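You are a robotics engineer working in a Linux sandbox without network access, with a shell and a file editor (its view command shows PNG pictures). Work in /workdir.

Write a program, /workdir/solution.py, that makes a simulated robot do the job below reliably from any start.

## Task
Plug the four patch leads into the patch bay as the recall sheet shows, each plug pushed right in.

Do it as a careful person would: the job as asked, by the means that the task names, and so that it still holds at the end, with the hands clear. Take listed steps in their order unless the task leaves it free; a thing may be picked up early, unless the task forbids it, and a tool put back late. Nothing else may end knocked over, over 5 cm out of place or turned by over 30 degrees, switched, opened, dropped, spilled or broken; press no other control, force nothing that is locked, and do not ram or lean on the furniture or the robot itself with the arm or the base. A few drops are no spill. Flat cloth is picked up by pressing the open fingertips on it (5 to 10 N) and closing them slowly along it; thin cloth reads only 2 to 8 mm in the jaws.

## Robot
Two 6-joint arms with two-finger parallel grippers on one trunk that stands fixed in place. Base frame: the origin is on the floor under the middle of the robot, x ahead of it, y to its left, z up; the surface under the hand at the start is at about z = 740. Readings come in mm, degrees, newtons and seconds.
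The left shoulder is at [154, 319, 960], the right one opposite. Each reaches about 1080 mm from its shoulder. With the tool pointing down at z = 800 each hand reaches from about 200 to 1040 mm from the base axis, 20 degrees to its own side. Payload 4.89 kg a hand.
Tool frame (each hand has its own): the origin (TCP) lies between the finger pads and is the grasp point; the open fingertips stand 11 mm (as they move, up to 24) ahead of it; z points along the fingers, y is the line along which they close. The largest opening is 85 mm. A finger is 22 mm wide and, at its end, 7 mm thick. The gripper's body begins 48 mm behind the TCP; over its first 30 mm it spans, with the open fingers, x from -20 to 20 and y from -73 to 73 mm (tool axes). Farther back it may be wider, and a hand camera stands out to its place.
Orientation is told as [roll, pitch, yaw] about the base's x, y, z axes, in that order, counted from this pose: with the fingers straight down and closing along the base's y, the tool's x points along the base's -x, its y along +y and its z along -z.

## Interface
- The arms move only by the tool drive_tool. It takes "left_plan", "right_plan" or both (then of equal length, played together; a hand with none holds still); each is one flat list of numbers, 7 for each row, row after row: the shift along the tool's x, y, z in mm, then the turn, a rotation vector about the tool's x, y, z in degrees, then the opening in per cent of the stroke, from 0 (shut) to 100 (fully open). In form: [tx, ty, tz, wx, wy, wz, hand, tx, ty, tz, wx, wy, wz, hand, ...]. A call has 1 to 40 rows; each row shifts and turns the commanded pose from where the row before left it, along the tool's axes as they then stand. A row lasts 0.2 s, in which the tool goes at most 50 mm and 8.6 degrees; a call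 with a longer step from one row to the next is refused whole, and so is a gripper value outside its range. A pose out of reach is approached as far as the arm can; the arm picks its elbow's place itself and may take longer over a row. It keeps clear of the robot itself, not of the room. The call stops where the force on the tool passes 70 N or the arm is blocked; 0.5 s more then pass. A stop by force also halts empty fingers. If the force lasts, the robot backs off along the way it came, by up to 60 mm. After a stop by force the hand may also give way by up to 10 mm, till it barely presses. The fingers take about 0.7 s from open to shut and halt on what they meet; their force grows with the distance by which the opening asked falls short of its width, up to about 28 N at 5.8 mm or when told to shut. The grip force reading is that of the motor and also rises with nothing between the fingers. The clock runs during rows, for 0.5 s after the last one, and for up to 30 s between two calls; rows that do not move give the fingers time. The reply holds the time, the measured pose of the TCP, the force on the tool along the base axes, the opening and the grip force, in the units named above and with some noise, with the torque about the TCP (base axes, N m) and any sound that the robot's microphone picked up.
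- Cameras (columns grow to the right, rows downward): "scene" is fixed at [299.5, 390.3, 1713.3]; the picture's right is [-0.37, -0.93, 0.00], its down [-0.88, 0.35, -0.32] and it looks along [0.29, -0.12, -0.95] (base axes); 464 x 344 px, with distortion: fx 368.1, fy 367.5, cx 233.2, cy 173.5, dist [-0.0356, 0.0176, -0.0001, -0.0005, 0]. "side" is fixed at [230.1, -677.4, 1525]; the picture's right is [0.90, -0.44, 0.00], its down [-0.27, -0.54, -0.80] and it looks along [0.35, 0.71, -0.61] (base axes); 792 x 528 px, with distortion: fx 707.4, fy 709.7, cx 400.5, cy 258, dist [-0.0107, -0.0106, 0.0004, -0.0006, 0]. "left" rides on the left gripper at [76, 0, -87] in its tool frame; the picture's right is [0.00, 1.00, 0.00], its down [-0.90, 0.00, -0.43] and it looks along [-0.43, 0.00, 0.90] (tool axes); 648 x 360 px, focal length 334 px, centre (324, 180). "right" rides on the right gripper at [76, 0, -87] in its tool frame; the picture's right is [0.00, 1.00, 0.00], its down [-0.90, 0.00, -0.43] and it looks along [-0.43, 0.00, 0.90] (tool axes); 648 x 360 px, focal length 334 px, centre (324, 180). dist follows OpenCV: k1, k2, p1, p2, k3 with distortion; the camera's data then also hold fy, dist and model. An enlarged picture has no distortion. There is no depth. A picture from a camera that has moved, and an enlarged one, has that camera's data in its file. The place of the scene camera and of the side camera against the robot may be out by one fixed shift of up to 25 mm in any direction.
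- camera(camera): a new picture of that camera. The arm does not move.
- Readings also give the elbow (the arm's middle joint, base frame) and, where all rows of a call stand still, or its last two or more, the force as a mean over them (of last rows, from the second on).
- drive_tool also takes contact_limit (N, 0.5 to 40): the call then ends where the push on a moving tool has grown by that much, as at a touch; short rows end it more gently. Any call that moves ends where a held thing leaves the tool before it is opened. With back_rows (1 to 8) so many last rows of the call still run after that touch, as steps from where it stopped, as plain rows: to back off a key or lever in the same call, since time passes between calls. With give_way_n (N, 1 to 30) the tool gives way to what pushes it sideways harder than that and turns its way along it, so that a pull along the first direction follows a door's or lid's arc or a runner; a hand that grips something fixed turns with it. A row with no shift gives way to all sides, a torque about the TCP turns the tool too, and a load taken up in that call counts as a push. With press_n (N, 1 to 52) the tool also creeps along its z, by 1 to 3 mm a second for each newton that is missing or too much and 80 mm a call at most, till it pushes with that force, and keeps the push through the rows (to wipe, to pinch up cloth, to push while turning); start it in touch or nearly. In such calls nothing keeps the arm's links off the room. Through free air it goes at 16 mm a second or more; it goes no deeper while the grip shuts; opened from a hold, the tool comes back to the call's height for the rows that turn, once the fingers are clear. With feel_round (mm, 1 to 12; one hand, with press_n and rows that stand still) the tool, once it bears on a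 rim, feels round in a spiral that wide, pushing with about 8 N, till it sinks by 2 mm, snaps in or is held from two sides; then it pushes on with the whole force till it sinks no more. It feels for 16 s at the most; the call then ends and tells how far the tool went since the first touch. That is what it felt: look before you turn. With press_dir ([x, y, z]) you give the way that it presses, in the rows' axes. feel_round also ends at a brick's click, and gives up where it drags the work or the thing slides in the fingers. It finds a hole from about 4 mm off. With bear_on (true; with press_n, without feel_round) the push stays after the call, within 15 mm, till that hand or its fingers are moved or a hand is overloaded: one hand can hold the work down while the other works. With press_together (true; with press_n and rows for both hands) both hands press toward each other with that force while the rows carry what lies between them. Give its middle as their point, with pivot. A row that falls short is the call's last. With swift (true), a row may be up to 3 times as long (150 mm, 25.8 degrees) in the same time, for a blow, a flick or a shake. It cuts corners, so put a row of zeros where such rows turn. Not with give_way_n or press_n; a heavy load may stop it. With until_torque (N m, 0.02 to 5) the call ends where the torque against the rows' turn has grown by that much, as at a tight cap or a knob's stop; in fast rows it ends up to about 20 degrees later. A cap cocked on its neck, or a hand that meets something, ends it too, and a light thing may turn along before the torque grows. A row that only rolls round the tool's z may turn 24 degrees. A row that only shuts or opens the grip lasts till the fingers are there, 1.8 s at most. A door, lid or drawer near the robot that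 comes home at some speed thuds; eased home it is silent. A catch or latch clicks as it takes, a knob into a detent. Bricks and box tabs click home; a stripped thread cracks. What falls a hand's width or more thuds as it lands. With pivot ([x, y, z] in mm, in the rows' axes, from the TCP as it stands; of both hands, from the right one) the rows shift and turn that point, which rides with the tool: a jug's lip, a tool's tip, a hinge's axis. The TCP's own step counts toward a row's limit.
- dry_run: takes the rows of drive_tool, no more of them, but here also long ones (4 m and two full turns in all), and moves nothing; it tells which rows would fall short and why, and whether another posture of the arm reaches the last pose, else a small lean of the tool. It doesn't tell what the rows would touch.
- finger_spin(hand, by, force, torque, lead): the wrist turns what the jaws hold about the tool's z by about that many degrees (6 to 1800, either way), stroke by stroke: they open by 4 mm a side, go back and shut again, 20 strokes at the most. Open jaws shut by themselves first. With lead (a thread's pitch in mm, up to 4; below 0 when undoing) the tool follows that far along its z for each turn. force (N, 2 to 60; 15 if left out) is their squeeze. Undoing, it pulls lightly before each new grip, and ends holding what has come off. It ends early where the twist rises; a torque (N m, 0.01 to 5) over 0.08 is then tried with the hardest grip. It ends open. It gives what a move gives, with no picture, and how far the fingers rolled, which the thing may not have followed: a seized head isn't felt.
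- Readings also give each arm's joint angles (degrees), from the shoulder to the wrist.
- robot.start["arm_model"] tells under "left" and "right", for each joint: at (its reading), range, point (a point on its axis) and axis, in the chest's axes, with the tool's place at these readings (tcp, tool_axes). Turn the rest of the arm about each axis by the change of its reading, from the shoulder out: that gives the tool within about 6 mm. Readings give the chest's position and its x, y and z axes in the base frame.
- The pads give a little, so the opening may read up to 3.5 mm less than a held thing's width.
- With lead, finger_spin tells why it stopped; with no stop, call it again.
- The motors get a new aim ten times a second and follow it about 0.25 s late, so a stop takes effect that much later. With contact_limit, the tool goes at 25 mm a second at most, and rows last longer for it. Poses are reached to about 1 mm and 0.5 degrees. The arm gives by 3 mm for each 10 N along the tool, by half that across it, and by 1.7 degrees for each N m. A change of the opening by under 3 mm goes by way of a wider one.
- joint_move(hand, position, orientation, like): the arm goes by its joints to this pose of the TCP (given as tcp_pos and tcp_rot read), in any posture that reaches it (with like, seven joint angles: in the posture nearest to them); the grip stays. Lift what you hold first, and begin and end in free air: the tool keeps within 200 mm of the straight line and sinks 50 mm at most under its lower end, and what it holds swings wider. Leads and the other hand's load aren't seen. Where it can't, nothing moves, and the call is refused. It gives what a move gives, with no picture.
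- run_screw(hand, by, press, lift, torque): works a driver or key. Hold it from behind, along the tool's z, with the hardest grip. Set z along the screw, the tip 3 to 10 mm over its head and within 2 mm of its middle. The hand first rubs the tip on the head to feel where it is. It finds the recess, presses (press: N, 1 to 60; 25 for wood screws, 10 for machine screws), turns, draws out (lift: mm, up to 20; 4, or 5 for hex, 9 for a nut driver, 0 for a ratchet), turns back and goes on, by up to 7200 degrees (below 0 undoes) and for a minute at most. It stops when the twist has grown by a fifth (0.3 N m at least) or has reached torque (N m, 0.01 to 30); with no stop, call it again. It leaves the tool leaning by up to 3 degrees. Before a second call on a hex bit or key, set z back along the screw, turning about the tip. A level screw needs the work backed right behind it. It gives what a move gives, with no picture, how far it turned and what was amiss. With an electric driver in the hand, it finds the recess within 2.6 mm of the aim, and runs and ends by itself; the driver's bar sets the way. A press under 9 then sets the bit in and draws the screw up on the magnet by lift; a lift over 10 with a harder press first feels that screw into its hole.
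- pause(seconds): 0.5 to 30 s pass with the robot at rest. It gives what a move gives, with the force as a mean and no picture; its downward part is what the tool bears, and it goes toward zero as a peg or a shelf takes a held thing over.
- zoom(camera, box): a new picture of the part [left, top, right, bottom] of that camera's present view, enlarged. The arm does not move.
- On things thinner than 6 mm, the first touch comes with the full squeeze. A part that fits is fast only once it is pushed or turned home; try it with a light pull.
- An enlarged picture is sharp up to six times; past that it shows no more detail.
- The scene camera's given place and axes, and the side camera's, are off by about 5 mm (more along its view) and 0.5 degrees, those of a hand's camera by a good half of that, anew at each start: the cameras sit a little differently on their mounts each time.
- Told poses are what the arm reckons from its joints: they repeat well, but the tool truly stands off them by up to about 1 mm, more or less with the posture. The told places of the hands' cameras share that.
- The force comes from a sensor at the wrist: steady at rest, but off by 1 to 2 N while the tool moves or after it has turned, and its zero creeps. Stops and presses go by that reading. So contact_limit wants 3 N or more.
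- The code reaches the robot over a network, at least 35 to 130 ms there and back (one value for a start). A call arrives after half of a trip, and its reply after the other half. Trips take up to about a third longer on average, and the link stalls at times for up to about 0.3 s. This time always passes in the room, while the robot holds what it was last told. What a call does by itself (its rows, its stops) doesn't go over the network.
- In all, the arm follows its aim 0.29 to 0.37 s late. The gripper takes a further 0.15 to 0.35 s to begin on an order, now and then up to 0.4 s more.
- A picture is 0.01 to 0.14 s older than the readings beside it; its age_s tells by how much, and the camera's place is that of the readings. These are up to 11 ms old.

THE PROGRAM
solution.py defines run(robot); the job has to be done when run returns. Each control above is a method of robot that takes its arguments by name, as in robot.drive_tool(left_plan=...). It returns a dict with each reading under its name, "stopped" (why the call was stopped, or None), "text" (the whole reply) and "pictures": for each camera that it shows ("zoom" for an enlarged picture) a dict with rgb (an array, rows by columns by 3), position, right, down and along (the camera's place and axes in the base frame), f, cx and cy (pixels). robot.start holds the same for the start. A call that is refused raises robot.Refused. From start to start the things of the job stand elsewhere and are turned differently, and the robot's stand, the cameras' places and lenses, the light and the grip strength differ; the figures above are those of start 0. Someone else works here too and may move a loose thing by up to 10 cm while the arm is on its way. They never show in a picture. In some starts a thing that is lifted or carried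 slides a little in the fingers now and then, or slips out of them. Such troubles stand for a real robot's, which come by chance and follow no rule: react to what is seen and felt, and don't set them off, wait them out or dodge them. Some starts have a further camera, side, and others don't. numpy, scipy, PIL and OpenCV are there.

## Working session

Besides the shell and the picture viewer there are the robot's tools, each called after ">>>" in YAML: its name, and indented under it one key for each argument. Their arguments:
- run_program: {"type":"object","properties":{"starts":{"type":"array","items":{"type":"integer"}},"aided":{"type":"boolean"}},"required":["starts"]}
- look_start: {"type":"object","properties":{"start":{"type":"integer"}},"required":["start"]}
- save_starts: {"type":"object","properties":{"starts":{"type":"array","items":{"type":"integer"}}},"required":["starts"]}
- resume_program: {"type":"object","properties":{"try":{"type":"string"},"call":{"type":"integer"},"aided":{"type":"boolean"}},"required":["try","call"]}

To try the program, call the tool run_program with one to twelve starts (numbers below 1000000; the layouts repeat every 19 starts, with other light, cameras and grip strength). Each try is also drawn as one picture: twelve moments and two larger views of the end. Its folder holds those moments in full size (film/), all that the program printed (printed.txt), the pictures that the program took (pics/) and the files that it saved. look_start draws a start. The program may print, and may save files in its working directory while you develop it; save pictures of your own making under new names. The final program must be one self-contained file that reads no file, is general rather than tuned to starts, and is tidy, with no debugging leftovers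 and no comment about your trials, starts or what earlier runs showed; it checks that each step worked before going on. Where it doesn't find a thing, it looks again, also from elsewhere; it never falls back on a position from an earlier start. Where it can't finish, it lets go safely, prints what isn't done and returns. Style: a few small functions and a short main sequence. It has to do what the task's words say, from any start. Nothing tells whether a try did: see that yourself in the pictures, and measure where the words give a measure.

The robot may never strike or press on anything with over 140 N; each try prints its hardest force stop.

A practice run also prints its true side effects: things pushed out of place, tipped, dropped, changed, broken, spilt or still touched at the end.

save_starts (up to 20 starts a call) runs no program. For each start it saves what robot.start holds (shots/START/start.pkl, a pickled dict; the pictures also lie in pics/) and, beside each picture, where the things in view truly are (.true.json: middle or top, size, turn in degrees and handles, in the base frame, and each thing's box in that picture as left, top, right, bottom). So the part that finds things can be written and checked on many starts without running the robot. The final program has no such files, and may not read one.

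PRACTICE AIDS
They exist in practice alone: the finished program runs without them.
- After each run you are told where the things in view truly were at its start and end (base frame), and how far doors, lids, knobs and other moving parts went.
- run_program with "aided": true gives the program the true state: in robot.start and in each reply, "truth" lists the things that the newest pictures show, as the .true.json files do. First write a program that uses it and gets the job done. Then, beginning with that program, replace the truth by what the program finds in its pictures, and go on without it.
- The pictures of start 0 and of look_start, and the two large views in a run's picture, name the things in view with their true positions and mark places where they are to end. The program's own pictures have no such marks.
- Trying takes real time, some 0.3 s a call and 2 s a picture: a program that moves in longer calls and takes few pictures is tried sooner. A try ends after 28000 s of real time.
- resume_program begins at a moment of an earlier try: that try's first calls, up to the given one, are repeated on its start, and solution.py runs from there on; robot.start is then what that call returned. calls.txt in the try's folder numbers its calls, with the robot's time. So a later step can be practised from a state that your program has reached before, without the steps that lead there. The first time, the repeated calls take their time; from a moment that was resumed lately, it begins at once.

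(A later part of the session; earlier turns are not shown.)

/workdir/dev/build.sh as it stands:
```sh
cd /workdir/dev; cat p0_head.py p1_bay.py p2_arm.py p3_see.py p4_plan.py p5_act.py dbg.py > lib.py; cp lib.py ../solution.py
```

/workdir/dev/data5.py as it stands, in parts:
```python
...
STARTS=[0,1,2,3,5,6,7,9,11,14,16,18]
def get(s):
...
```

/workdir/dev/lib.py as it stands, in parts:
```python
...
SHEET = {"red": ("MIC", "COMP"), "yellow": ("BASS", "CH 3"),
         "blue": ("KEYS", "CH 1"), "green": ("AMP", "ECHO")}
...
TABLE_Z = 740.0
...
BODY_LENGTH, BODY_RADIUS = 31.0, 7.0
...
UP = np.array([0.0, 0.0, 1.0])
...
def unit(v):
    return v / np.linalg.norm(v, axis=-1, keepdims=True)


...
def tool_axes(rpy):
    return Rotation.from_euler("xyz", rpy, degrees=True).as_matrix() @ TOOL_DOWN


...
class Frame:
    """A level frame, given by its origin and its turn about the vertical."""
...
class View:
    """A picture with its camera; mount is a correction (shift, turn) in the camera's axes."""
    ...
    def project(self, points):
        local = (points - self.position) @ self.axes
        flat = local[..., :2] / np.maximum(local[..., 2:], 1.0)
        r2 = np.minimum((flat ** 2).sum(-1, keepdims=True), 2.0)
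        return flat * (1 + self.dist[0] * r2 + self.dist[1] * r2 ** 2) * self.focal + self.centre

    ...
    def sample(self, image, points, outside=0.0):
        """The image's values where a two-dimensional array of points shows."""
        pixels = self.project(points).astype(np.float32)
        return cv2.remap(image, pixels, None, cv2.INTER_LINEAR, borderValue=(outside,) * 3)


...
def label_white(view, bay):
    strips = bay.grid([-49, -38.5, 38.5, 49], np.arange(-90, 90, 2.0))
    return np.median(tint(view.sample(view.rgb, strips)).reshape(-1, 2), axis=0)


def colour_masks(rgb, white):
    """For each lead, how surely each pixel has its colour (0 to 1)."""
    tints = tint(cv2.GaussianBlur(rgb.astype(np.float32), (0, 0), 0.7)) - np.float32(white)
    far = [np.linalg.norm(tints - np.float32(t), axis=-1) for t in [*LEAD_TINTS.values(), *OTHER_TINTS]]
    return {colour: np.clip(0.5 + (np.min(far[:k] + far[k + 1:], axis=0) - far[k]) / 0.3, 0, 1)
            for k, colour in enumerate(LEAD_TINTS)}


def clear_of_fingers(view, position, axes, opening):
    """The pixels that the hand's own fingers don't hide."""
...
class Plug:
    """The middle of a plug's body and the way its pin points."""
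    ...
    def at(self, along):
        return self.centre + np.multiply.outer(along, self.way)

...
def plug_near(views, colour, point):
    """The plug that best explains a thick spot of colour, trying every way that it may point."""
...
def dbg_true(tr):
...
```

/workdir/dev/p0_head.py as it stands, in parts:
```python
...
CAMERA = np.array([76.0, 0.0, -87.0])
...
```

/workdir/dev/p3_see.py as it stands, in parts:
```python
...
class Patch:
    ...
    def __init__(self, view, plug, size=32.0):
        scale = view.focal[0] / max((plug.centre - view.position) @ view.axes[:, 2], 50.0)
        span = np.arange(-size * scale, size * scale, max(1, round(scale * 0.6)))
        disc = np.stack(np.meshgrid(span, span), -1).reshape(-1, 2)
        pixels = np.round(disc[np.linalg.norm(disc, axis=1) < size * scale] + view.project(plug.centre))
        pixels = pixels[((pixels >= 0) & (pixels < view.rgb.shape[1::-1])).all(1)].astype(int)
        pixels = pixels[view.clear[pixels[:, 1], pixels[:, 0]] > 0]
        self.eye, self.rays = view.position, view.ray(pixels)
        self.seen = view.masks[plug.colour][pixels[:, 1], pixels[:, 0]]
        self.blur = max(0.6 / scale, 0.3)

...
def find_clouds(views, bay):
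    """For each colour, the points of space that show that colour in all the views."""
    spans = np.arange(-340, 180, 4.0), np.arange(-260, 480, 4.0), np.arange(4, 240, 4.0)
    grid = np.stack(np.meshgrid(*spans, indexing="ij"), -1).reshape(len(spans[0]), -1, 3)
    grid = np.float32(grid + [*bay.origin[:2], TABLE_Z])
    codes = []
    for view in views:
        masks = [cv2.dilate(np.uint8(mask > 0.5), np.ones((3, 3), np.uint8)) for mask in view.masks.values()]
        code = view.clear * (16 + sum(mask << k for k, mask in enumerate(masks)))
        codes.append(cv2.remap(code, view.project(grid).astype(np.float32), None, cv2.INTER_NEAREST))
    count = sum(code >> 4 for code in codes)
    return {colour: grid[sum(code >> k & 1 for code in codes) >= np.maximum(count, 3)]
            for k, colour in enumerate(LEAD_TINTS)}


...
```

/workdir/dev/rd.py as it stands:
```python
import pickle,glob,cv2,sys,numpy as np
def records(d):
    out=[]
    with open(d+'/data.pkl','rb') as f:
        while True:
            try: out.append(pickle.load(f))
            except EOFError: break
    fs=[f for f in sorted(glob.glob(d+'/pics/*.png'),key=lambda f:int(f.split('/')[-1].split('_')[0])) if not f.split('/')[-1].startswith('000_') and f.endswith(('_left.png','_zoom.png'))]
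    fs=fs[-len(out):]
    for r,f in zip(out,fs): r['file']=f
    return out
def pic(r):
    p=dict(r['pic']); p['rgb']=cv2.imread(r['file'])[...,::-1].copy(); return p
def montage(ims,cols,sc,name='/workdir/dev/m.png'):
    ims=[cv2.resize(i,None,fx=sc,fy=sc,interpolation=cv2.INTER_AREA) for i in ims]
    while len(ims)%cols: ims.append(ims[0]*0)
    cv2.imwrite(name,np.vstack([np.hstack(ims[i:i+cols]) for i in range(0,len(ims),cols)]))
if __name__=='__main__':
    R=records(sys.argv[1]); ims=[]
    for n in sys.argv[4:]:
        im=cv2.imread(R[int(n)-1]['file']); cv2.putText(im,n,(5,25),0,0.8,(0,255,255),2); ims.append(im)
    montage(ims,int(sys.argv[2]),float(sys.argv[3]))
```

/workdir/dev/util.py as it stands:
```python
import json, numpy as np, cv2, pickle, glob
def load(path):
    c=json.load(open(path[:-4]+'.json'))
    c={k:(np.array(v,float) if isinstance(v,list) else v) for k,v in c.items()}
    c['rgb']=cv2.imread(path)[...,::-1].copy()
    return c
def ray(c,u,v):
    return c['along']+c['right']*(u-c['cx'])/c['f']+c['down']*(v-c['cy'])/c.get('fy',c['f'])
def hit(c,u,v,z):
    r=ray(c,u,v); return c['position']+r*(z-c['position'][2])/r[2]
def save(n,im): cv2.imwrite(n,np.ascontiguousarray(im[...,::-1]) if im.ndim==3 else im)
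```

```bash
cd /workdir; grep -h "feel_round" runs/009_start*/log.txt runs/008*/log.txt | sed 's/\[.press_n., .press_dir., .feel_round.\]//; s/the commanded pose is now the measured one//; s/stopped in row 5 (left hand)://' | cut -c1-260; grep -h "close look" runs/009_start*/log.txt | cut -c1-230 | head -40
```

```text
   . 60.3 l [854.2 137.1 817.8] [ -0.5 -49.2  15.5] F [ 2.5 -0.7 -0.7] w 14.0 22.5   it sank and bears again, or is held from two sides;  ['the left tool went since the first touch: [-1.8, -0.6, -20.8]', 'heard: snap']
   . 98.5 l [874.6  66.3 819.4] [  0.  -46.7  14.8] F [1.6 0.7 0.4] w 14.0 22.9   it sank and bears again, or is held from two sides;  ['the left tool went since the first touch: [-2.2, -0.6, -28.5]', 'heard: snap']
   . 177.4 l [847.3 189.1 818.3] [ -1.1 -49.7 -35.3] F [ 0.7 -1.6 -1.5] w 13.6 22.9   it sank and bears again, or is held from two sides;  ['the left tool went since the first touch: [-1.2, 0.8, -20.3]', 'heard: snap']
   . 218.5 l [832.2  55.  819.8] [ -0.8 -47.2  15.3] F [1.  3.  0.8] w 14.0 23.2   it sank and bears again, or is held from two sides;  ['the left tool went since the first touch: [-1.5, -0.1, -13.3]', 'heard: snap']
   . 288.4 l [833.3 212.2 822.2] [ -1.2 -49.3   5.8] F [1.9 2.2 0. ] w 14.0 23.2   it sank and bears again, or is held from two sides;  ['the left tool went since the first touch: [-1.2, 0.1, -15.5]']
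   . 356.6 l [830.7 217.  827.4] [  0.  -55.6   1. ] F [-0.3  4.7 -1.7] w 0.0 19.3   the held thing left the tool;  ['the left tool went since the first touch: [-4.6, 4.0, -7.4]']
   . 424.1 l [836.  212.6 840.9] [  0.4 -44.9   4.6] F [-0.6  4.5  1.1] w 13.6 23.3   it sank and bears again, or is held from two sides;  ['the left tool went since the first touch: [-5.6, 0.0, -10.2]']
   . 492.3 l [804.3 156.5 848.5] [  0.5 -47.1  19.5] F [-7.8 -2.9  7.4] w 14.0 22.7   ['the left tool went since the first touch: [-0.4, -4.8, -4.8]']
   . 561.5 l [806.1 160.2 847.2] [  0.  -45.5  19.2] F [0.2 0.6 9.2] w 14.0 22.3   ['the left tool went since the first touch: [3.5, -1.2, -4.7]']
   . 59.4 l [787.  122.4 819.3] [ -0.3 -48.    7.6] F [ 0.9 10.6  3.1] w 14.1 44.7   it sank and bears again, or is held from two sides;  ['the left tool went since the first touch: [-1.8, 0.1, -13.2]', 'heard: snap']
   . 97.7 l [745.8 117.5 819.8] [  0.2 -47.8   7.1] F [-1.1  2.5  1.3] w 14.1 44.7   it sank and bears again, or is held from two sides;  ['the left tool went since the first touch: [-1.3, 0.3, -13.6]', 'heard: snap']
   . 138.9 l [795.8  48.9 818.2] [ -0.1 -48.7   7.1] F [ 1.1 10.8  3.1] w 14.1 44.5   it sank and bears again, or is held from two sides;  ['the left tool went since the first touch: [-1.3, -0.5, -13.3]', 'heard: snap']
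   . 178.8 l [784.1 169.  818.8] [  0.7 -48.2 -23. ] F [-2.4  1.9  0.6] w 14.1 44.7   it sank and bears again, or is held from two sides;  ['the left tool went since the first touch: [-1.2, -0.2, -13.6]', 'heard: snap']
   . 215.4 l [753.2  43.7 818.3] [  0.4 -58.6   7.1] F [-2.6  0.5  1.4] w 13.7 44.7   it sank and bears again, or is held from two sides;  ['the left tool went since the first touch: [-1.7, -0.2, -28.9]', 'heard: snap']
   . 254.6 l [776.2 195.4 817.7] [  0.1 -58.5   7. ] F [-0.5  6.9  2.3] w 13.7 44.9   it sank and bears again, or is held from two sides;  ['the left tool went since the first touch: [-2.4, 0.0, -19.3]', 'heard: snap']
   . 292.1 l [741.  157.2 819.9] [  0.1 -46.3  -2.8] F [-2.3  0.6  1.6] w 14.1 44.5   it sank and bears again, or is held from two sides;  ['the left tool went since the first touch: [-0.9, 0.1, -18.3]', 'heard: snap']
   . 330.1 l [736.5 194.  819.1] [ -0.5 -47.2  -2.6] F [0.4 3.3 1.5] w 14.1 44.4   it sank and bears again, or is held from two sides;  ['the left tool went since the first touch: [-1.3, 0.5, -12.8]', 'heard: snap']
   . 60.3 l [855.9 142.8 819. ] [ -0.5 -47.9   7.5] F [-1.  -0.2 -2.6] w 13.9 36.7   it sank and bears again, or is held from two sides;  ['the left tool went since the first touch: [-0.9, 0.0, -13.3]', 'heard: snap']
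   . 100.0 l [814.5 137.4 817.9] [ -0.1 -47.1   8. ] F [0.7 0.5 1.4] w 13.9 36.8   it sank and bears again, or is held from two sides;  ['the left tool went since the first touch: [-1.1, 0.1, -12.7]', 'heard: snap']
   . 139.9 l [865.7  69.1 818.6] [  0.3 -47.8   7.6] F [ 0.5  0.1 -2.4] w 13.9 37.0   it sank and bears again, or is held from two sides;  ['the left tool went since the first touch: [-1.1, -0.4, -13.2]', 'heard: snap']
   . 179.8 l [852.7 193.  817.3] [  0.9 -59.1 -32.9] F [2.6 0.  1.8] w 13.7 37.1   it sank and bears again, or is held from two sides;  ['the left tool went since the first touch: [-0.9, 0.1, -13.8]', 'heard: snap']
   . 216.4 l [823.3  64.3 827. ] [ -0.3 -45.2   7.4] F [ 1.4 -0.4 -2.6] w 13.9 36.7   it sank and bears again, or is held from two sides;  ['the left tool went since the first touch: [-0.7, 0.2, -20.8]']
   . 258.5 l [846.7 216.1 818. ] [  0.2 -49.    7.7] F [0.2 0.4 0.6] w 13.9 36.7   it sank and bears again, or is held from two sides;  ['the left tool went since the first touch: [-0.9, 0.3, -13.5]', 'heard: snap']
   . 308.3 l [809.1 174.8 825. ] [ -3.  -56.8  12.3] F [11.6 -7.5  6.7] w 13.7 37.0   ['the left tool went since the first touch: [-2.2, 0.4, -6.1]']
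   . 363.2 l [805.3 213.9 819.8] [  0.5 -48.1  -2.8] F [-1.6  0.   0.8] w 13.7 36.6   it sank and bears again, or is held from two sides;  ['the left tool went since the first touch: [-2.1, -0.3, -18.9]', 'heard: snap']
   . 66.8 l [761.6 269.1 822.6] [  0.1 -46.9  -1.9] F [0.9 0.6 2.4] w 14.0 26.9   it sank and bears again, or is held from two sides;  ['the left tool went since the first touch: [-0.1, 0.1, -12.9]', 'heard: snap']
   . 113.0 l [715.9 159.5 820.6] [  0.5 -48.   -1.5] F [0.  1.1 0.9] w 14.0 26.7   it sank and bears again, or is held from two sides;  ['the left tool went since the first touch: [-0.2, 0.1, -13.4]', 'heard: snap']
   . 162.7 l [759.9 231.9 818.4] [  0.4 -48.7  -2.3] F [0.7 0.6 2.2] w 14.0 26.8   it sank and bears again, or is held from two sides;  ['the left tool went since the first touch: [-0.7, -0.1, -13.8]', 'heard: snap']
   . 207.4 l [717.4 233.6 820. ] [  0.2 -47.7  -1.7] F [-0.2  1.2  0.9] w 14.0 26.8   it sank and bears again, or is held from two sides;  ['the left tool went since the first touch: [-1.3, -0.3, -13.1]', 'heard: snap']
   . 252.1 l [762.7 306.2 819.5] [  0.4 -48.8  -2.1] F [-0.4 -0.2  1.5] w 14.0 27.1   it sank and bears again, or is held from two sides;  ['the left tool went since the first touch: [-0.4, 0.3, -13.8]', 'heard: snap']
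   . 299.1 l [759.2 159.9 833.1] [ -1.3 -44.1  -3.2] F [1.  0.7 1.7] w 14.0 26.6   it sank and bears again, or is held from two sides;  ['the left tool went since the first touch: [0.9, 2.1, -12.9]']
   . 351.6 l [758.9 156.1 820.4] [ -3.9 -38.9   1.3] F [-1.3 -0.2  6.5] w 13.5 27.4   it sank and bears again, or is held from two sides;  ['the left tool went since the first touch: [-1.4, -1.4, -11.4]']
   . 399.2 l [722.1 273.  840.6] [ -1.5 -43.8 -15.9] F [0.2 0.1 8. ] w 14.0 27.2   it sank and bears again, or is held from two sides;  ['the left tool went since the first touch: [0.1, -1.3, -13.5]']
   . 460.7 l [756.3 153.6 798.5] [  0.1 -45.6  -2.4] F [ 0.5 -0.3  9.2] w 14.0 26.7   ['the left tool went since the first touch: [-4.0, -4.4, -1.7]']
   . 523.0 l [757.2 162.8 798.1] [ -0.4 -45.3  -1.4] F [-1.7 -2.9  5.6] w 14.0 26.9   ['the left tool went since the first touch: [-3.3, 4.8, -1.9]']
close look <blue [680.2  76.5 747. ] [  -3. -100.    0.] q1.00> -> <blue [680.9  79.4 746.2] [  -2. -100.   -1.] q1.00> 0.9981234 true <blue [680.2  76.5 747. ] [  -3. -100.    0.] q1.00>
close look <green [753.1 110.3 763.1] [-72. -51. -48.] q1.00> -> <green [754.6 111.8 763.5] [-71. -51. -49.] q1.00> 1.0 true <green [753.1 110.3 763.1] [-72. -51. -48.] q1.00>
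close look <yellow [736.4 468.5 747. ] [-98. -18.   0.] q1.00> -> <yellow [740.  469.7 747.6] [-98. -19.  -3.] q0.96> 0.9321607 true <yellow [736.4 468.5 747. ] [-98. -18.   0.] q1.00>
close look <yellow [673. 227. 747.] [-71. -71.   0.] q1.00> -> <yellow [676.1 230.  747.3] [-70. -72.  -2.] q0.99> 0.95514226 true <yellow [673. 227. 747.] [-71. -71.   0.] q1.00>
close look <yellow [857.2 282.  772. ] [-62.  35. -70.] q1.00> -> <yellow [857.7 282.4 774.1] [-63.  35. -69.] q0.95> 0.99985284 true <yellow [857.2 282.  772. ] [-62.  35. -70.] q1.00>
close look <red [804.5 334.7 747. ] [-100.   -9.    0.] q1.00> -> <red [809.3 335.9 746.3] [-100.   -8.    5.] q0.96> 0.9141087 true <red [804.5 334.7 747. ] [-100.   -9.    0.] q1.00>
close look <red [704.5 345.7 747. ] [-100.   -9.    0.] q1.00> -> <red [707.7 347.1 747. ] [-100.   -9.   -0.] q0.99> 0.992367 true <red [704.5 345.7 747. ] [-100.   -9.    0.] q1.00>
close look <red [852.5 277.8 783.3] [ -6.  96. -27.] q1.00> -> <red [852.7 276.8 783.9] [ -6.  95. -29.] q1.00> 0.99996024 true <red [852.5 277.8 783.3] [ -6.  96. -27.] q1.00>
close look <red [835.  263.  776.8] [-36.  48. -80.] q1.00> -> <red [835.8 262.6 778.7] [-41.  47. -78.] q0.99> 0.9398222 true <red [835.  263.  776.8] [-36.  48. -80.] q1.00>
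close look <red [835.  212.8 804.5] [   0.    3. -100.] q1.00> -> <red [836.7 213.4 806.3] [   3.   -1. -100.] q0.91> 0.6695979 true <red [835.  212.8 804.5] [   0.    3. -100.] q1.00>
close look <red [792.  236.  808.5] [   0.    0. -100.] q1.00> -> <red [793.7 236.6 809.6] [   6.    2. -100.] q0.92> 0.99992764 true <red [792.  236.  808.5] [   0.    0. -100.] q1.00>
close look <blue [639.   79.5 747. ] [   0. -100.    0.] q1.00> -> <blue [639.2  80.8 745.6] [   0. -100.   -1.] q0.95> 0.9952342 true <blue [639.   79.5 747. ] [   0. -100.    0.] q1.00>
close look <blue [711.7  75.7 768.1] [-78.  15. -60.] q1.00> -> <blue [712.1  75.5 768.4] [-75.  15. -64.] q0.96> 0.9694675 true <blue [711.7  75.7 768.1] [-78.  15. -60.] q1.00>
close look <green [601.5  66.5 747. ] [   6. -100.    0.] q1.00> -> <green [601.2  67.7 746.3] [   6. -100.    1.] q1.00> 1.0 true <green [601.5  66.5 747. ] [   6. -100.    0.] q1.00>
close look <yellow [629. 355. 747.] [-94.  35.   0.] q1.00> -> <yellow [629.9 353.6 746.4] [-94.  35.  -1.] q0.97> 0.98746616 true <yellow [629. 355. 747.] [-94.  35.   0.] q1.00>
close look <yellow [768.3 271.5 764.5] [-74.  41. -53.] q1.00> -> <yellow [769.1 270.8 764.8] [-77.  43. -47.] q0.91> 0.97774917 true <yellow [768.3 271.5 764.5] [-74.  41. -53.] q1.00>
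close look <red [791.4 278.5 747. ] [-98. -17.   0.] q1.00> -> <red [793.3 278.5 747.4] [-97. -19.  13.] q0.97> 0.98697996 true <red [791.4 278.5 747. ] [-98. -17.   0.] q1.00>
close look <red [737.8 281.2 770.6] [-68.  33. -65.] q1.00> -> <red [738.5 280.5 770.4] [-67.  33. -67.] q0.99> 0.9990796 true <red [737.8 281.2 770.6] [-68.  33. -65.] q1.00>
close look <green [712.4  72.2 774.4] [-64. -15. -76.] q1.00> -> <green [712.8  72.6 776. ] [-64. -15. -75.] q1.00> 1.0 true <green [712.4  72.2 774.4] [-64. -15. -76.] q1.00>
close look <blue [692.5 147.1 747. ] [ 29. -96.   0.] q1.00> -> <blue [690.2 148.3 745.8] [ 28. -96.  -2.] q1.00> 1.0 true <blue [692.5 147.1 747. ] [ 29. -96.   0.] q1.00>
close look <blue [783.   99.  768.2] [-70.  35. -62.] q1.00> -> <blue [783.3  96.9 769.5] [-70.  34. -63.] q1.00> 1.0 true <blue [783.   99.  768.2] [-70.  35. -62.] q1.00>
close look <green [710.8  30.3 747. ] [-21. -98.   0.] q1.00> -> <green [710.4  30.9 745.4] [-21. -98.   0.] q1.00> 1.0 true <green [710.8  30.3 747. ] [-21. -98.   0.] q1.00>
close look <yellow [814.4 436.  747. ] [-99.  12.   0.] q1.00> -> <yellow [818.1 434.6 745.7] [-99.  12.  -2.] q0.90> 0.9202997 true <yellow [814.4 436.  747. ] [-99.  12.   0.] q1.00>
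close look <yellow [860.8 338.4 765.3] [-56.  65. -50.] q1.00> -> <yellow [860.2 336.9 765.2] [-61.  65. -45.] q0.95> 0.9989939 true <yellow [860.8 338.4 765.3] [-56.  65. -50.] q1.00>
close look <red [735.5 356.  747. ] [-100.    0.    0.] q1.00> -> <red [737.3 355.3 745.7] [-100.   -1.    3.] q0.99> 0.9874869 true <red [735.5 356.  747. ] [-100.    0.    0.] q1.00>
close look <red [768.7 193.8 768.2] [-79.   3. -61.] q1.00> -> <red [769.2 192.2 768.2] [-76.   3. -65.] q0.99> 0.99980277 true <red [768.7 193.8 768.2] [-79.   3. -61.] q1.00>
close look <green [786.4  90.6 766.6] [-51. -66. -54.] q1.00> -> <green [785.8  90.5 767.5] [-49. -67. -56.] q1.00> 0.99843603 true <green [786.4  90.6 766.6] [-51. -66. -54.] q1.00>
```

```bash
cd /workdir; python3 dev/rd.py runs/009_start13 2 1 50 51 52 54
```

```text
(no output)
```

View /workdir/dev/m.png

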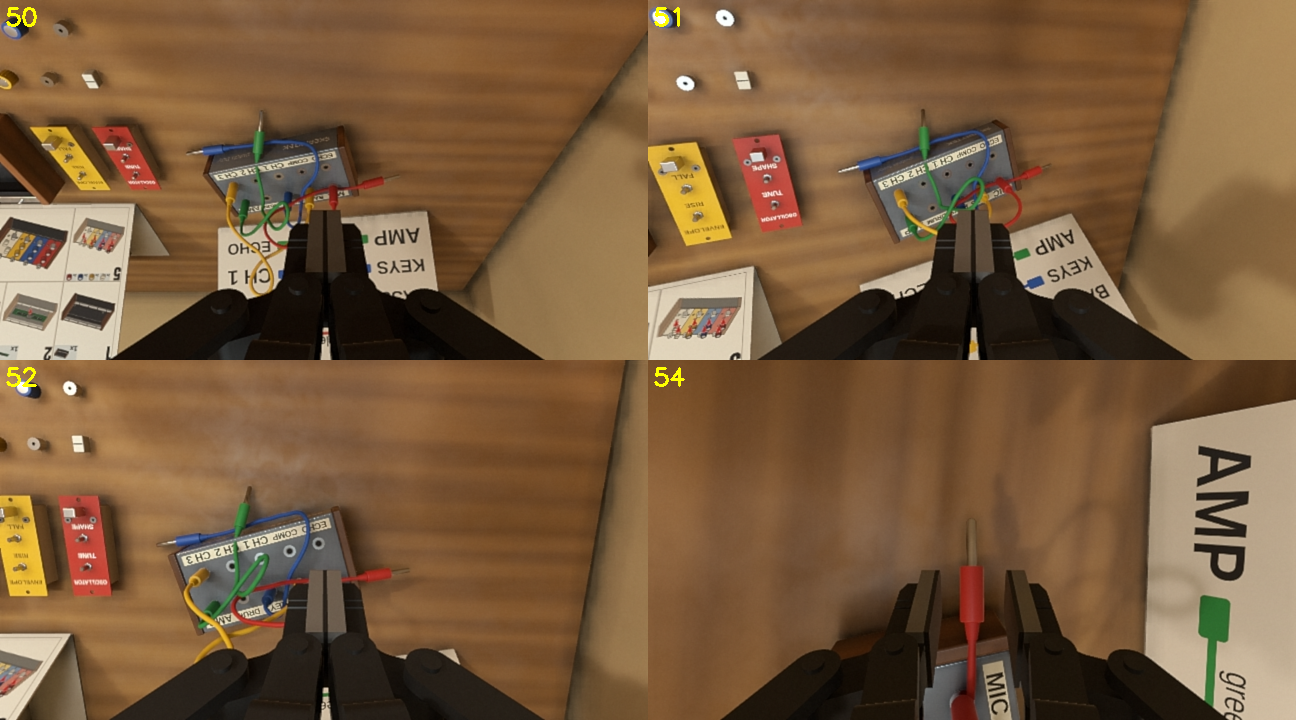

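```bash
cd /workdir/dev; cat data5.py; cat > t8.py <<'E'
from rd import *
import sys
np.set_printoptions(precision=0,suppress=True,linewidth=200)
for d in ['009_start2','009_start9','009_start13','008_start1']:
    R=records('../runs/'+d); last={}
    names=set()
    for r in R:
        for t in r['truth']:
            names.add(t['name'])
            if 'plug' in t['name'] or 'lead' in t['name']: continue
            if sum(u['name']==t['name'] for u in r['truth'])>1: continue
            c=np.array(t.get('centre',t.get('top',[0,0,0])))
            if t['name'] in last and np.linalg.norm(c-last[t['name']])>3 and 'knob' not in t['name']: print(d,r['n'],t['name'],last[t['name']],c)
            last[t['name']]=c
print(names)
print([t for t in R[6]['truth'] if 'red p' in t['name'] or 'bay' in t['name']])
E
python3 t8.py | cut -c1-1500
```

```text
import re,ast
from lib import *
from util import *
STARTS=[0,1,2,3,5,6,7,9,11,14,16,18]
def get(s):
    d=f'../runs/005_start{s}'
    txt=open(d+'/printed.txt').read()
    l=[x for x in txt.split('\n') if x.startswith('BAY')][0]
    v=[float(x) for x in re.findall(r'-?\d+\.\d+(?:e-?\d+)?',l)]
    bay=Frame(v[:3],v[3]); mount=np.array(v[4:])
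    V=[View(load(f),mount) for f in sorted(glob.glob(d+'/pics/*_left.png'))[1:]]
    truth=ast.literal_eval([x for x in txt.split('\n') if x.startswith('TRUTH')][0][6:])
    return bay,V,truth
009_start2 7 thumb nut [ 575. -100.  747.] [ 575. -210.  747.]
009_start2 9 thumb nut [ 575. -210.  747.] [ 575. -100.  747.]
009_start2 14 thumb nut [ 575. -100.  747.] [ 575. -210.  747.]
009_start2 16 thumb nut [ 575. -210.  747.] [ 575. -100.  747.]
009_start2 21 thumb nut [ 575. -100.  747.] [ 575. -210.  747.]
009_start2 23 thumb nut [ 575. -210.  747.] [ 575. -100.  747.]
009_start2 28 thumb nut [ 575. -100.  747.] [ 575. -210.  747.]
009_start2 34 thumb nut [ 575. -210.  747.] [ 575. -100.  747.]
009_start2 35 thumb nut [ 575. -100.  747.] [ 575. -210.  747.]
009_start2 41 thumb nut [ 575. -210.  747.] [ 575. -100.  747.]
009_start2 42 thumb nut [ 575. -100.  747.] [ 575. -210.  747.]
009_start2 48 thumb nut [ 575. -210.  747.] [ 575. -100.  747.]
009_start2 49 thumb nut [ 575. -100.  747.] [ 575. -210.  747.]
009_start2 55 thumb nut [ 575. -210.  747.] [ 575. -100.  747.]
009_start2 56 thumb nut [ 575. -100.  747.] [ 575. -210.  747.]
009_start2 58 thumb nut [ 575. -210.  747.] [ 575. -100.  747.]
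009_start2 63 thumb nut [ 575. -100.  747.] [ 575. -210.  747.]
009_start13 55 patch bay [850. 136. 766.] [864. 141. 766.]
009_start13 69 patch bay [864. 141. 766.] [811. 161. 766.]
009_start13 76 patch bay [811. 161. 766.] [770. 170. 766.]
008_start1 64 patch bay [756. 232. 766.] [735. 225. 766.]
008_start1 65 patch bay [735. 225. 766.] [715. 221. 766.]
008_start1 73 patch bay [715. 221. 766.] [683. 235. 766.]
008_start1 74 patch bay [683. 235. 766.] [680. 236. 766.]
008_start1 82 patch bay [680. 236. 766.] [644. 241. 766.]
{'yellow plug', 'recall sheet', 'red patch lead', 'knob', 'patch bay', 'blue patch lead', 'green patch lead', 'oscillator module', 'slider cap', 'envelope module', 'green plug', 'power board', 'thumb nut', 'yellow patch lead', 'blue plug', 'red plug'}
[{'name': 'red patch lead', 'centre': [680.0, 480.0, 744.0], 'corners': [[600.0, 460.0, 747.0], [625.0, 419.0, 747.0], [745.0, 504.0, 742.0], [732.0, 526.0, 742.0]], 'top_z': 747.0}, {'name': 'red plug', 'centre': [596.0, 402.0, 747.0], 'size': [14.0, 14.0, 72.0], 'yaw': -84.0, 'tilt': 90, 'foot_top_z': [740.0, 754.0]}, {'name': 'red plug', 'centre': [571.0, 443.0, 747.0], 'size': [14.0, 14.0, 72.0], 'yaw': -107.0, 'tilt': 90, 'foot_top_z': [740.0, 754.0]}, {'name': 'patch bay', 'centre': [757.0, 232.0, 766.0], 'size': [220.0, 112.0, 52.0], 'yaw': -92.0, 'tilt': 0, 'foot_top_z': [740.0, 792.0]}]
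```

```bash
cd /workdir/dev; cat > surv.py <<'E'
import re
from lib import *
from rd import *
def surveys(d):
    """(views, bay, truths) for each survey of a run"""
    R=records(d); L=open(d+'/log.txt').read().split('\n')
    cal=[l for l in L if l.startswith('calib')][-1]
    v=[float(x) for x in re.findall(r'-?\d+\.\d*',cal.split(']')[0])]
    bay=Frame(v[:3],v[3]); out=[]; ns=[]
    first=None
    for l in L:
        if l.startswith('   picture'): ns.append(int(l.split()[1]))
        if l.startswith('calib'): first=ns[-4]
        if l.startswith('SURVEY'): out.append(ns[-4:])
    white=label_white(View(pic(R[first-1]),R[-1]['mount']),bay)
    return R,bay,white,out
def mkview(r,white):
    v=View(pic(r),r['mount']); v.masks=colour_masks(v.rgb,white); v.clear=clear_of_fingers(v,r['position'],tool_axes(r['rpy']),r['width']); return v
def truths(rs):
    out=[]; cen=[]
    for r in rs[::-1]:
        out+=[p for p in dbg_true(r['truth']) if all(np.linalg.norm(p.centre-q.centre)>6 for q in out)]
    for r in rs[::-1]:
        for t in r['truth']:
            if t['name'].endswith(' plug'):
                c=np.array(t['centre'])
                if all(np.linalg.norm(c-p.at(8.5))>5 for p in out): out.append(Plug(t['name'].split()[0],c+[0,0,8.5*(t['tilt']<10 or t['tilt']>170)],-UP,-1))
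    return out
E
cat > det.py <<'E'
from lib import *
def thick_spots(views, bay):
    spans = np.arange(-340, 180, 3.0), np.arange(-260, 480, 3.0), np.arange(7, 110, 3.0)
    grid = np.stack(np.meshgrid(*spans, indexing="ij"), -1).reshape(len(spans[0]), -1, 3)
    grid = np.float32(grid + [*bay.origin[:2], TABLE_Z])
    pix=[v.project(grid).astype(np.float32) for v in views]
    out={}
    for colour in SHEET:
        dts=[cv2.distanceTransform(np.uint8(v.masks[colour]>0.5)*v.clear,cv2.DIST_L2,3) for v in views]
        th=np.array([cv2.remap(dt,p,None,cv2.INTER_LINEAR).ravel() for dt,p in zip(dts,pix)])
        keep=(th>1.5).sum(0)>=2
        pts=grid.reshape(-1,3)[keep]
        vals=[]
        for v,t,p in zip(views,th[:,keep],pix):
            mm=t*((pts-v.position)@v.axes[:,2])/v.focal[0]
            vis=cv2.remap(v.clear,p,None,cv2.INTER_NEAREST).ravel()[keep]
            vals.append(np.where(vis,np.where(mm>12,0,np.minimum(mm,7)),3.5))
        vals=np.sort(vals,0)
        out[colour]=(pts,0.1*vals[0]+0.3*vals[1:].sum(0))
    return out
def candidates(views,bay,n=7,thr=4.2):
    res=[]
    for colour,(pts,sc) in thick_spots(views,bay).items():
        for _ in range(n):
            if not len(sc) or sc.max()<thr: break
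            k=sc.argmax(); p=plug_near(views,colour,pts[k]); p.thick=sc[k]; res.append(p)
            keep=np.linalg.norm(pts-pts[k],axis=1)>14
            if p.quality>0.8: keep&=cKDTree(p.at(np.arange(-25,20,3.0))).query(pts)[0]>14
            pts,sc=pts[keep],sc[keep]
    return res
E
cat > t9.py <<'E'
from surv import *; from det import *
import time,sys
for d in sys.argv[1:]:
    R,bay,white,S=surveys('../runs/'+d)
    for ns in S[:8]:
        rs=[R[n-1] for n in ns]; V=[mkview(r,white) for r in rs]; T=truths(rs); t0=time.time()
        C=candidates(V,bay); s=''
        used=set()
        for t in T:
            m=[(np.linalg.norm(c.centre-t.centre),i) for i,c in enumerate(C) if c.colour==t.colour and np.linalg.norm(c.centre-t.centre)<(10 if t.quality>0 else 14)]
            seated=t.centre[2]>800 and t.way[2]<-.95
            used|={i for _,i in m}
            if not m: s+=f' {t.colour[0]}{"S" if seated else ""}:MISS'; continue
            c=max((C[i] for _,i in m),key=lambda c:c.quality)
            ang=np.degrees(np.arccos(np.clip(c.way@t.way,-1,1))) if t.quality>0 or seated else 0
            s+=f' {t.colour[0]}{"S" if seated else ""}:{c.quality*100:.0f}'+(f'/{ang:.0f}deg' if ang>12 else '')
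        print(d[4:],ns[0],f'{time.time()-t0:.0f}s',s,'| false',' '.join(f'{c.colour[0]}{c.quality*100:.0f}' for i,c in enumerate(C) if i not in used and c.quality>0.55),flush=True)
E
(OMP_NUM_THREADS=1 python3 t9.py 009_start2 009_start13 > /tmp/a.txt &  OMP_NUM_THREADS=1 python3 t9.py 009_start9 > /tmp/b.txt; wait); cat /tmp/a.txt /tmp/b.txt
```

```text
start2 5 11s  r:MISS r:MISS y:97 y:95 b:93 b:95 g:100 g:100 | false r62 r62 r62
start2 12 11s  r:MISS r:MISS y:97 y:94 b:95 bS:88 g:100 g:100 | false r63 r62 g74
start2 19 14s  r:MISS r:MISS y:97 y:95 bS:73 g:100 g:100 bS:78/14deg | false r62 r61 g67
start2 26 12s  r:MISS r:MISS y:97 y:95 bS:MISS gS:98 g:100 bS:74/14deg | false r61 r60 r58
start2 33 10s  r:MISS r:MISS yS:MISS y:91 bS:MISS gS:98 g:100 bS:68/162deg | false r62 r61
start2 40 10s  r:MISS r:MISS yS:MISS yS:MISS bS:68/171deg gS:95 g:100 bS:74/164deg | false r59 g71
start2 47 9s  r:MISS yS:MISS yS:MISS bS:63 gS:97 g:100 rS:MISS bS:71/164deg | false r63 r61
start2 54 9s  rS:MISS rS:MISS yS:MISS yS:MISS bS:77 g:100 bS:69/164deg gS:95 | false r60 r57 r57
start13 5 11s  r:MISS r:MISS y:95 y:91 b:98 b:99 g:100 g:100 | false r65 r65 r64
start13 12 12s  r:MISS r:MISS y:94 y:92 b:100 g:100 bS:69/157deg g:100 g:100 g:100 g:100 | false r64 r65
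start13 19 10s  r:MISS r:MISS y:95 y:94 b:87/16deg g:100 gS:97 bS:87/15deg | false r63 r63 r63
start13 24 10s  r:MISS r:MISS y:99 y:95 b:89/16deg g:100 gS:98 bS:76/21deg | false r65 r63 r61
start13 31 10s  r:MISS r:MISS yS:MISS y:92 b:99 g:100 gS:95 bS:85/15deg | false r65 r63 r62
start13 38 10s  r:MISS r:MISS yS:MISS yS:MISS b:98 g:100 gS:85 bS:83/18deg | false r65 r64
start13 43 11s  r:MISS r:MISS yS:MISS yS:MISS b:99 g:100 gS:86 bS:84/18deg | false r64 r62
start13 50 10s  r:MISS yS:MISS yS:MISS b:99 g:100 gS:76 rS:MISS bS:MISS | false r65 r64 r61
start9 5 12s  r:MISS r:MISS y:89 y:93 b:98 b:99 g:100 g:100 | false r67 r66
start9 12 14s  r:MISS r:MISS y:89 y:91 b:100 bS:97 g:100 g:100 | false r66 r65 r65 g69
start9 19 12s  r:MISS r:MISS y:91 y:93 bS:87 g:100 g:100 bS:94 | false r67 r67 b62 b75 b65
start9 26 11s  r:99 r:MISS y:89 y:91 bS:77 gS:98 bS:85 g:100 g:100 g:100 g:100 | false r67 r65 g63
start9 33 11s  r:MISS r:MISS yS:MISS y:93 gS:98 bS:88 bS:85 g:100 g:100 g:100 g:100 | false r57 r67 r66 r67 r65 b64 b66 b64
start9 40 10s  r:MISS r:MISS yS:MISS yS:86 bS:83 g:100 bS:97 gS:82 | false r65 r65 r65 r61 b73 b70
start9 47 11s  r:MISS yS:MISS yS:86 bS:87 g:100 rS:MISS bS:92 gS:82 | false r67 r66 r65 b65 b72 b71
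start9 54 11s  rS:MISS rS:MISS yS:MISS yS:MISS bS:94 g:100 bS:62/158deg gS:79 | false r66 r67 b73
```

```bash
cd /workdir/dev; cat > det.py <<'E'
from lib import *
def find_clouds(views, bay):
    """For each colour, the points of space that show it in all the views, and those where it is as thick as a plug."""
    spans = np.arange(-340, 160, 4.0), np.arange(-200, 480, 4.0), np.arange(3, 200, 4.0)
    grid = np.stack(np.meshgrid(*spans, indexing="ij"), -1).reshape(len(spans[0]), -1, 3)
    grid = np.float32(grid + [*bay.origin[:2], TABLE_Z])
    pixels = [view.project(grid).astype(np.float32) for view in views]
    clear = np.array([cv2.remap(v.clear, p, None, cv2.INTER_NEAREST) for v, p in zip(views, pixels)], bool)
    clouds, spots = {}, {}
    for colour in SHEET:
        depths = [cv2.distanceTransform(cv2.dilate(np.uint8(v.masks[colour] > 0.5), None), cv2.DIST_L2, 3) for v in views]
        depth = np.array([cv2.remap(d, p, None, cv2.INTER_LINEAR) for d, p in zip(depths, pixels)]) * clear
        shown = (depth > 0.5).sum(0)
        clouds[colour] = grid[shown >= np.maximum(clear.sum(0), 3)]
        points = grid[shown >= 3]
        radii = [(d - 1) * ((points - v.position) @ v.axes[:, 2]) / v.focal[0] for v, d in zip(views, depth[:, shown >= 3])]
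        radii = np.sort(BODY_RADIUS - abs(np.array(radii) - BODY_RADIUS), 0)
        spots[colour] = points, 0.1 * radii[0] + 0.9 * radii[1:].mean(0)
    return clouds, spots

def find_plugs(views, colour, points, thickness, count):
    found = []
    for _ in range(8):
        if sum(p.quality > 0.85 for p in found) >= count or not len(points) or thickness.max() < 3.5:
            break
        point = points[thickness.argmax()]
        plug = plug_near(views, colour, point); plug.thick=thickness.max()
        done = [point]
        if plug.quality > 0.7 and all(np.linalg.norm(plug.centre - p.centre) > 10 for p in found):
            found.append(plug)
            done += list(plug.at(np.arange(-25, 20, 3.0)))
        keep = cKDTree(done).query(points)[0] > 14
        points, thickness = points[keep], thickness[keep]
    return sorted(found, key=lambda p: -p.quality)

def trace_cable(views, plug, steps):
    """Points along the cable from the plug's end on, 6 mm apart."""
    images = [cv2.GaussianBlur(np.where(view.clear, view.masks[plug.colour], 0.4), (0, 0), 1.0) for view in views]
    bends = 0.2 * np.array(list(product((-1, 0, 1), repeat=3)))
    paths, scores = plug.at([-22.0, -28.0])[None], np.zeros(1)
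    for _ in range(steps):
        ahead = paths[:, -1:] + 6 * unit(unit(paths[:, -1:] - paths[:, -2:-1]) + bends)
        gains = sum(view.sample(image, ahead) for view, image in zip(views, images)) - (bends ** 2).sum(1) - 9 * (ahead[..., 2] < TABLE_Z)
        total = (scores[:, None] + gains).ravel()
        order = np.argsort(-total)
        best = order[np.sort(np.unique(np.round(ahead.reshape(-1, 3)[order] / 1.5), axis=0, return_index=True)[1])[:150]]
        paths, scores = np.concatenate([paths[best // len(bends)], ahead.reshape(-1, 1, 3)[best]], 1), total[best]
    return paths[0]
E
cat > t9.py <<'E'
from surv import *; from det import *
import time,sys
def test(V,bay,T,tag):
    t0=time.time(); clouds,spots=find_clouds(V,bay); t1=time.time()
    seated=[t for t in T if t.centre[2]>800 and t.way[2]<-.95]; T=[t for t in T if t not in seated and not (t.quality<0 and any(np.linalg.norm(t.centre-u.centre)<14 for u in T if u.quality>0))]
    C=[]
    for c in SHEET:
        pts,th=spots[c]; mine=[t for t in seated if t.colour==c]
        for t in mine:
            k=cKDTree(t.at(np.arange(-25,20,3.))).query(pts)[0]>14; pts,th=pts[k],th[k]
        C+=find_plugs(V,c,pts,th,2-len(mine))
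    s='';used=set()
    for t in T:
        m=[(np.linalg.norm(c.centre-t.centre),i) for i,c in enumerate(C) if c.colour==t.colour and np.linalg.norm(c.centre-t.centre)<(10 if t.quality>0 else 14)]
        used|={i for _,i in m}
        if not m: s+=f' {t.colour[0]}:MISS'; continue
        c=max((C[i] for _,i in m),key=lambda c:c.quality)
        ang=np.degrees(np.arccos(np.clip(c.way@t.way,-1,1))) if t.quality>0 else 0
        s+=f' {t.colour[0]}:{c.quality*100:.0f}'+(f'/{ang:.0f}deg' if ang>12 else '')+(f'(t{c.thick:.1f})' if c.thick<4.5 else '')
    print(tag,f'{t1-t0:.0f}+{time.time()-t1:.0f}s',s,'| false',' '.join(f'{c.colour[0]}{c.quality*100:.0f}' for i,c in enumerate(C) if i not in used),flush=True)
if __name__=='__main__':
  for d in sys.argv[1:]:
    R,bay,white,S=surveys('../runs/'+d)
    for ns in S[:8]:
        rs=[R[n-1] for n in ns]; V=[mkview(r,white) for r in rs]
        test(V,bay,truths(rs),f'{d[4:]} {ns[0]}')
E
(OMP_NUM_THREADS=1 python3 t9.py 009_start2 009_start13 > /tmp/a.txt &  OMP_NUM_THREADS=1 python3 t9.py 009_start9 > /tmp/b.txt; wait); cat /tmp/a.txt /tmp/b.txt
```

```text
start2 5 1+7s  r:96 r:96 y:97 y:92 b:92 b:96 g:100 g:100 | false 
start2 12 1+4s  r:96 r:94 y:97 y:90 b:95 g:100 g:100 | false 
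start2 19 1+3s  r:96 r:94 y:97 y:93 g:100 g:100 | false 
start2 26 1+4s  r:97 r:96 y:97 y:95 g:100 | false 
start2 33 1+7s  r:MISS r:97 y:91 g:100 | false 
start2 40 1+2s  r:97 r:97 g:100 | false 
start2 47 1+1s  r:99 g:100 | false 
start2 54 1+1s  g:100 | false 
start13 5 1+3s  r:97 r:98 y:95 y:87 b:98 b:99 g:100 g:100 | false 
start13 12 1+3s  r:99 r:96 y:92 y:93 b:99 g:100 g:99 g:99 g:99 g:99 | false 
start13 19 1+2s  r:96 r:97 y:94 y:94 b:88/16deg g:100 | false 
start13 24 1+6s  r:97 r:MISS y:99 y:91 b:89/17deg g:100 | false r71
start13 31 1+2s  r:98 r:97 y:88 b:99 g:100 | false 
start13 38 1+2s  r:98 r:97 b:98 g:100 | false 
start13 43 1+2s  r:96 r:99 b:99 g:100 | false 
start13 50 1+1s  r:100 b:99 g:100 | false 
start9 5 1+4s  r:99 r:99 y:90 y:92 b:98 b:99 g:100 g:100 | false 
start9 12 1+3s  r:98 r:97 y:88 y:91 b:100 g:100 g:100 | false 
start9 19 1+4s  r:98 r:98 y:92 y:93 g:100 g:100 | false 
start9 26 1+3s  r:99 r:99 y:90 y:89 g:100 g:100 g:100 g:100 | false 
start9 33 1+1s  r:98 r:98 y:86 g:100 g:100 g:100 g:100 | false 
start9 40 1+1s  r:97 r:99 g:100 | false 
start9 47 1+1s  r:99 g:100 | false 
start9 54 1+0s  g:100 | false 
```

```bash
cd /workdir/dev; cat > t10.py <<'E'
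from surv import *; from det import *
import det
ims=[]
for d,n in (('009_start2',33),('009_start13',24)):
    R,bay,white,S=surveys('../runs/'+d)
    rs=R[n-1:n+3]; V=[mkview(r,white) for r in rs]; T=truths(rs)
    print([t for t in T if t.colour=='red'])
    clouds,spots=find_clouds(V,bay)
    def pn(views,c,p):
        r=plug_near(views,c,p); print('  ',p,r); return r
    det.plug_near=pn
    find_plugs(V,'red',*spots['red'],2)
    for v in V[:4]:
        im=v.rgb[...,::-1].copy(); m=v.masks['red']>0.5
        im[m]=(255,0,255)
        ims.append(im)
montage(ims,4,0.6)
E
python3 t10.py
```

```text
[<red [791.4 278.5 747. ] [-98. -17.   0.] q1.00>, <red [783.3 319.  747. ] [-97. -24.   0.] q1.00>]
   [780.5 318.  747. ] <red [785.3 319.4 746.8] [-96. -25.   9.] q0.97>
   [792.5 -78.  771. ] <red [790.1 -84.5 767.1] [98.  2. 19.] q0.47>
   [760.5 -78.  771. ] <red [763.  -83.5 769.2] [-96. -19. -20.] q0.60>
   [752.5 -78.  783. ] <red [762.6 -87.8 764.1] [ 90. -38. -22.] q0.51>
   [744.5 -78.  771. ] <red [761.7 -83.8 768.8] [-97. -16. -16.] q0.63>
   [752.5 -62.  803. ] <red [763.2 -83.5 769.1] [-96. -19. -19.] q0.61>
   [772.5 -74.  779. ] <red [777.2 -82.  771.4] [97. 13. 23.] q0.27>
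   [708.5 -78.  783. ] <red [716.3 -91.6 767.4] [ 62.  40. -67.] q0.33>
[<red [803.5 289.  747. ] [-100.    0.    0.] q1.00>, <red [803.5 337.  747. ] [-100.    0.    0.] q1.00>]
   [803.1 288.6 747. ] <red [808.8 289.7 747. ] [-100.   -3.    6.] q0.97>
   [799.1 336.6 747. ] <red [794.4 334.6 758. ] [-38. -30.  87.] q0.71>
   [795.1 -51.4 811. ] <red [814.3 -82.3 769.3] [-92. -24. -31.] q0.58>
   [807.1 -59.4 799. ] <red [806.2 -59.9 800.9] [ 44. -31. -84.] q0.44>
   [827.1 -63.4 791. ] <red [839.3 -82.5 768.1] [98.  2. 18.] q0.47>
   [759.1 -47.4 819. ] <red [761.  -49.2 818.4] [-46.  73.  50.] q0.48>
   [795.1 -63.4 791. ] <red [813.8 -82.6 768.6] [-93. -24. -26.] q0.64>
   [791.1 -43.4 823. ] <red [802.3 -59.9 805.4] [-57.  74.  34.] q0.18>
```

View /workdir/dev/m.png

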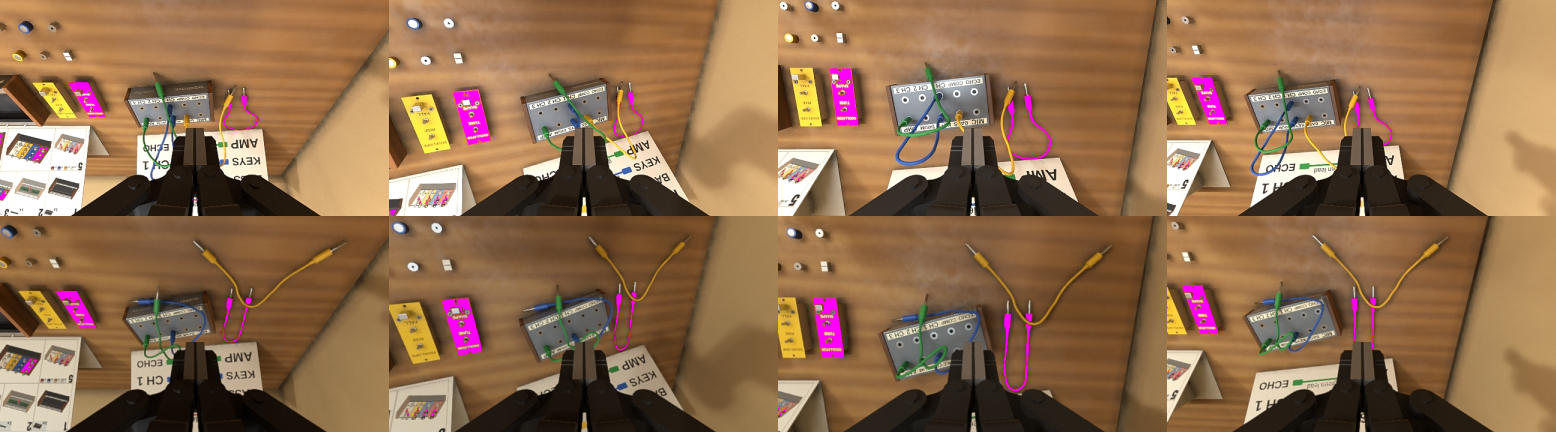

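```bash
cd /workdir/dev; python3 - <<'E'
s=open('p3_see.py').read()
s=s.replace('''        pixels = pixels[view.clear[pixels[:, 1], pixels[:, 0]] > 0]
''','''        others = np.max([mask for colour, mask in view.masks.items() if colour != plug.colour], 0) > 0.6
        pixels = pixels[(view.clear > cv2.dilate(np.uint8(others), None))[pixels[:, 1], pixels[:, 0]]]
''')
open('p3_see.py','w').write(s)
s=open('det.py').read()
s=s.replace("np.arange(-200, 480, 4.0)","np.arange(-260, 480, 4.0)").replace("0.9 * radii[1:].mean(0)","0.9 * radii[1:].mean(0) - 2.0 * (points[:, 1] < bay.origin[1] - 165)")
open('det.py','w').write(s)
E
sh build.sh
cat > t11.py <<'E'
from data5 import *
from det import *
import t9
for s in STARTS:
    bay,V,truth=get(s)
    white=label_white(V[0],bay)
    V=V[4:]
    for v in V:
        v.masks=colour_masks(v.rgb,white)
        axes=v.axes@np.linalg.inv(np.array([[0,1,0],[-.9026,0,-.4305],[-.4305,0,.9026]]).T)
        v.clear=clear_of_fingers(v,v.position-axes@CAMERA,axes,0)
    tr=truth if isinstance(truth[0],dict) else truth[-1]
    t9.test(V[:4],bay,dbg_true(tr),f'{s} {len(V)}')
E
(OMP_NUM_THREADS=1 python3 t9.py 009_start2 009_start13 009_start9 > /tmp/a.txt &  OMP_NUM_THREADS=1 python3 t11.py > /tmp/b.txt; wait); grep -c . /tmp/a.txt; grep "MISS\|deg\|false [a-z]\|:[5-8][0-9]" /tmp/a.txt; cat /tmp/b.txt
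```

```text
24
start2 33 1+5s  r:MISS r:97 y:91 g:100 | false 
start13 5 1+4s  r:97 r:98 y:95 y:87 b:98 b:100 g:100 g:100 | false 
start13 24 1+3s  r:97 r:MISS y:99 y:91 b:99 g:100 | false r87
start13 31 1+2s  r:98 r:97 y:87 b:99 g:100 | false 
start9 12 1+3s  r:98 r:97 y:88 y:91 b:100 g:100 g:100 | false 
start9 26 1+2s  r:99 r:99 y:90 y:89 g:100 g:100 g:100 g:100 | false 
start9 33 1+2s  r:98 r:98 y:88 g:100 g:100 g:100 g:100 | false 
0 4 2+2s  r:MISS r:MISS y:MISS y:MISS b:99 b:100 g:MISS g:MISS | false 
1 4 1+1s  r:98 r:98 y:MISS y:MISS b:MISS b:MISS g:MISS g:MISS | false 
2 4 1+4s  r:MISS r:MISS y:99 y:98(t3.5) b:MISS b:MISS g:99(t4.1) g:100 | false 
3 4 1+1s  r:MISS r:MISS y:MISS y:MISS b:MISS b:MISS g:MISS g:MISS | false 
5 4 1+2s  r:95 r:97 y:MISS y:MISS b:MISS b:92 g:MISS g:MISS | false 
6 4 1+3s  r:99 r:98 y:97 y:96 b:99(t4.0) b:MISS g:MISS g:MISS | false 
7 4 1+2s  r:98 r:99 y:MISS y:MISS b:100 b:MISS g:MISS g:MISS | false b71
9 4 1+2s  r:99(t3.9) r:98 y:MISS y:MISS b:100 b:100 g:MISS g:MISS | false 
11 4 1+2s  r:MISS r:MISS y:97 y:98 b:MISS b:MISS g:100 g:100 | false 
14 4 1+2s  r:MISS r:MISS y:MISS y:94 b:MISS b:94/22deg g:MISS | false 
16 4 1+4s  r:99 r:99 y:98 y:98 g:100 g:100 | false b82
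18 4 1+3s  r:98 r:98 y:86/18deg y:98 b:MISS b:MISS g:100 g:100 | false 
```

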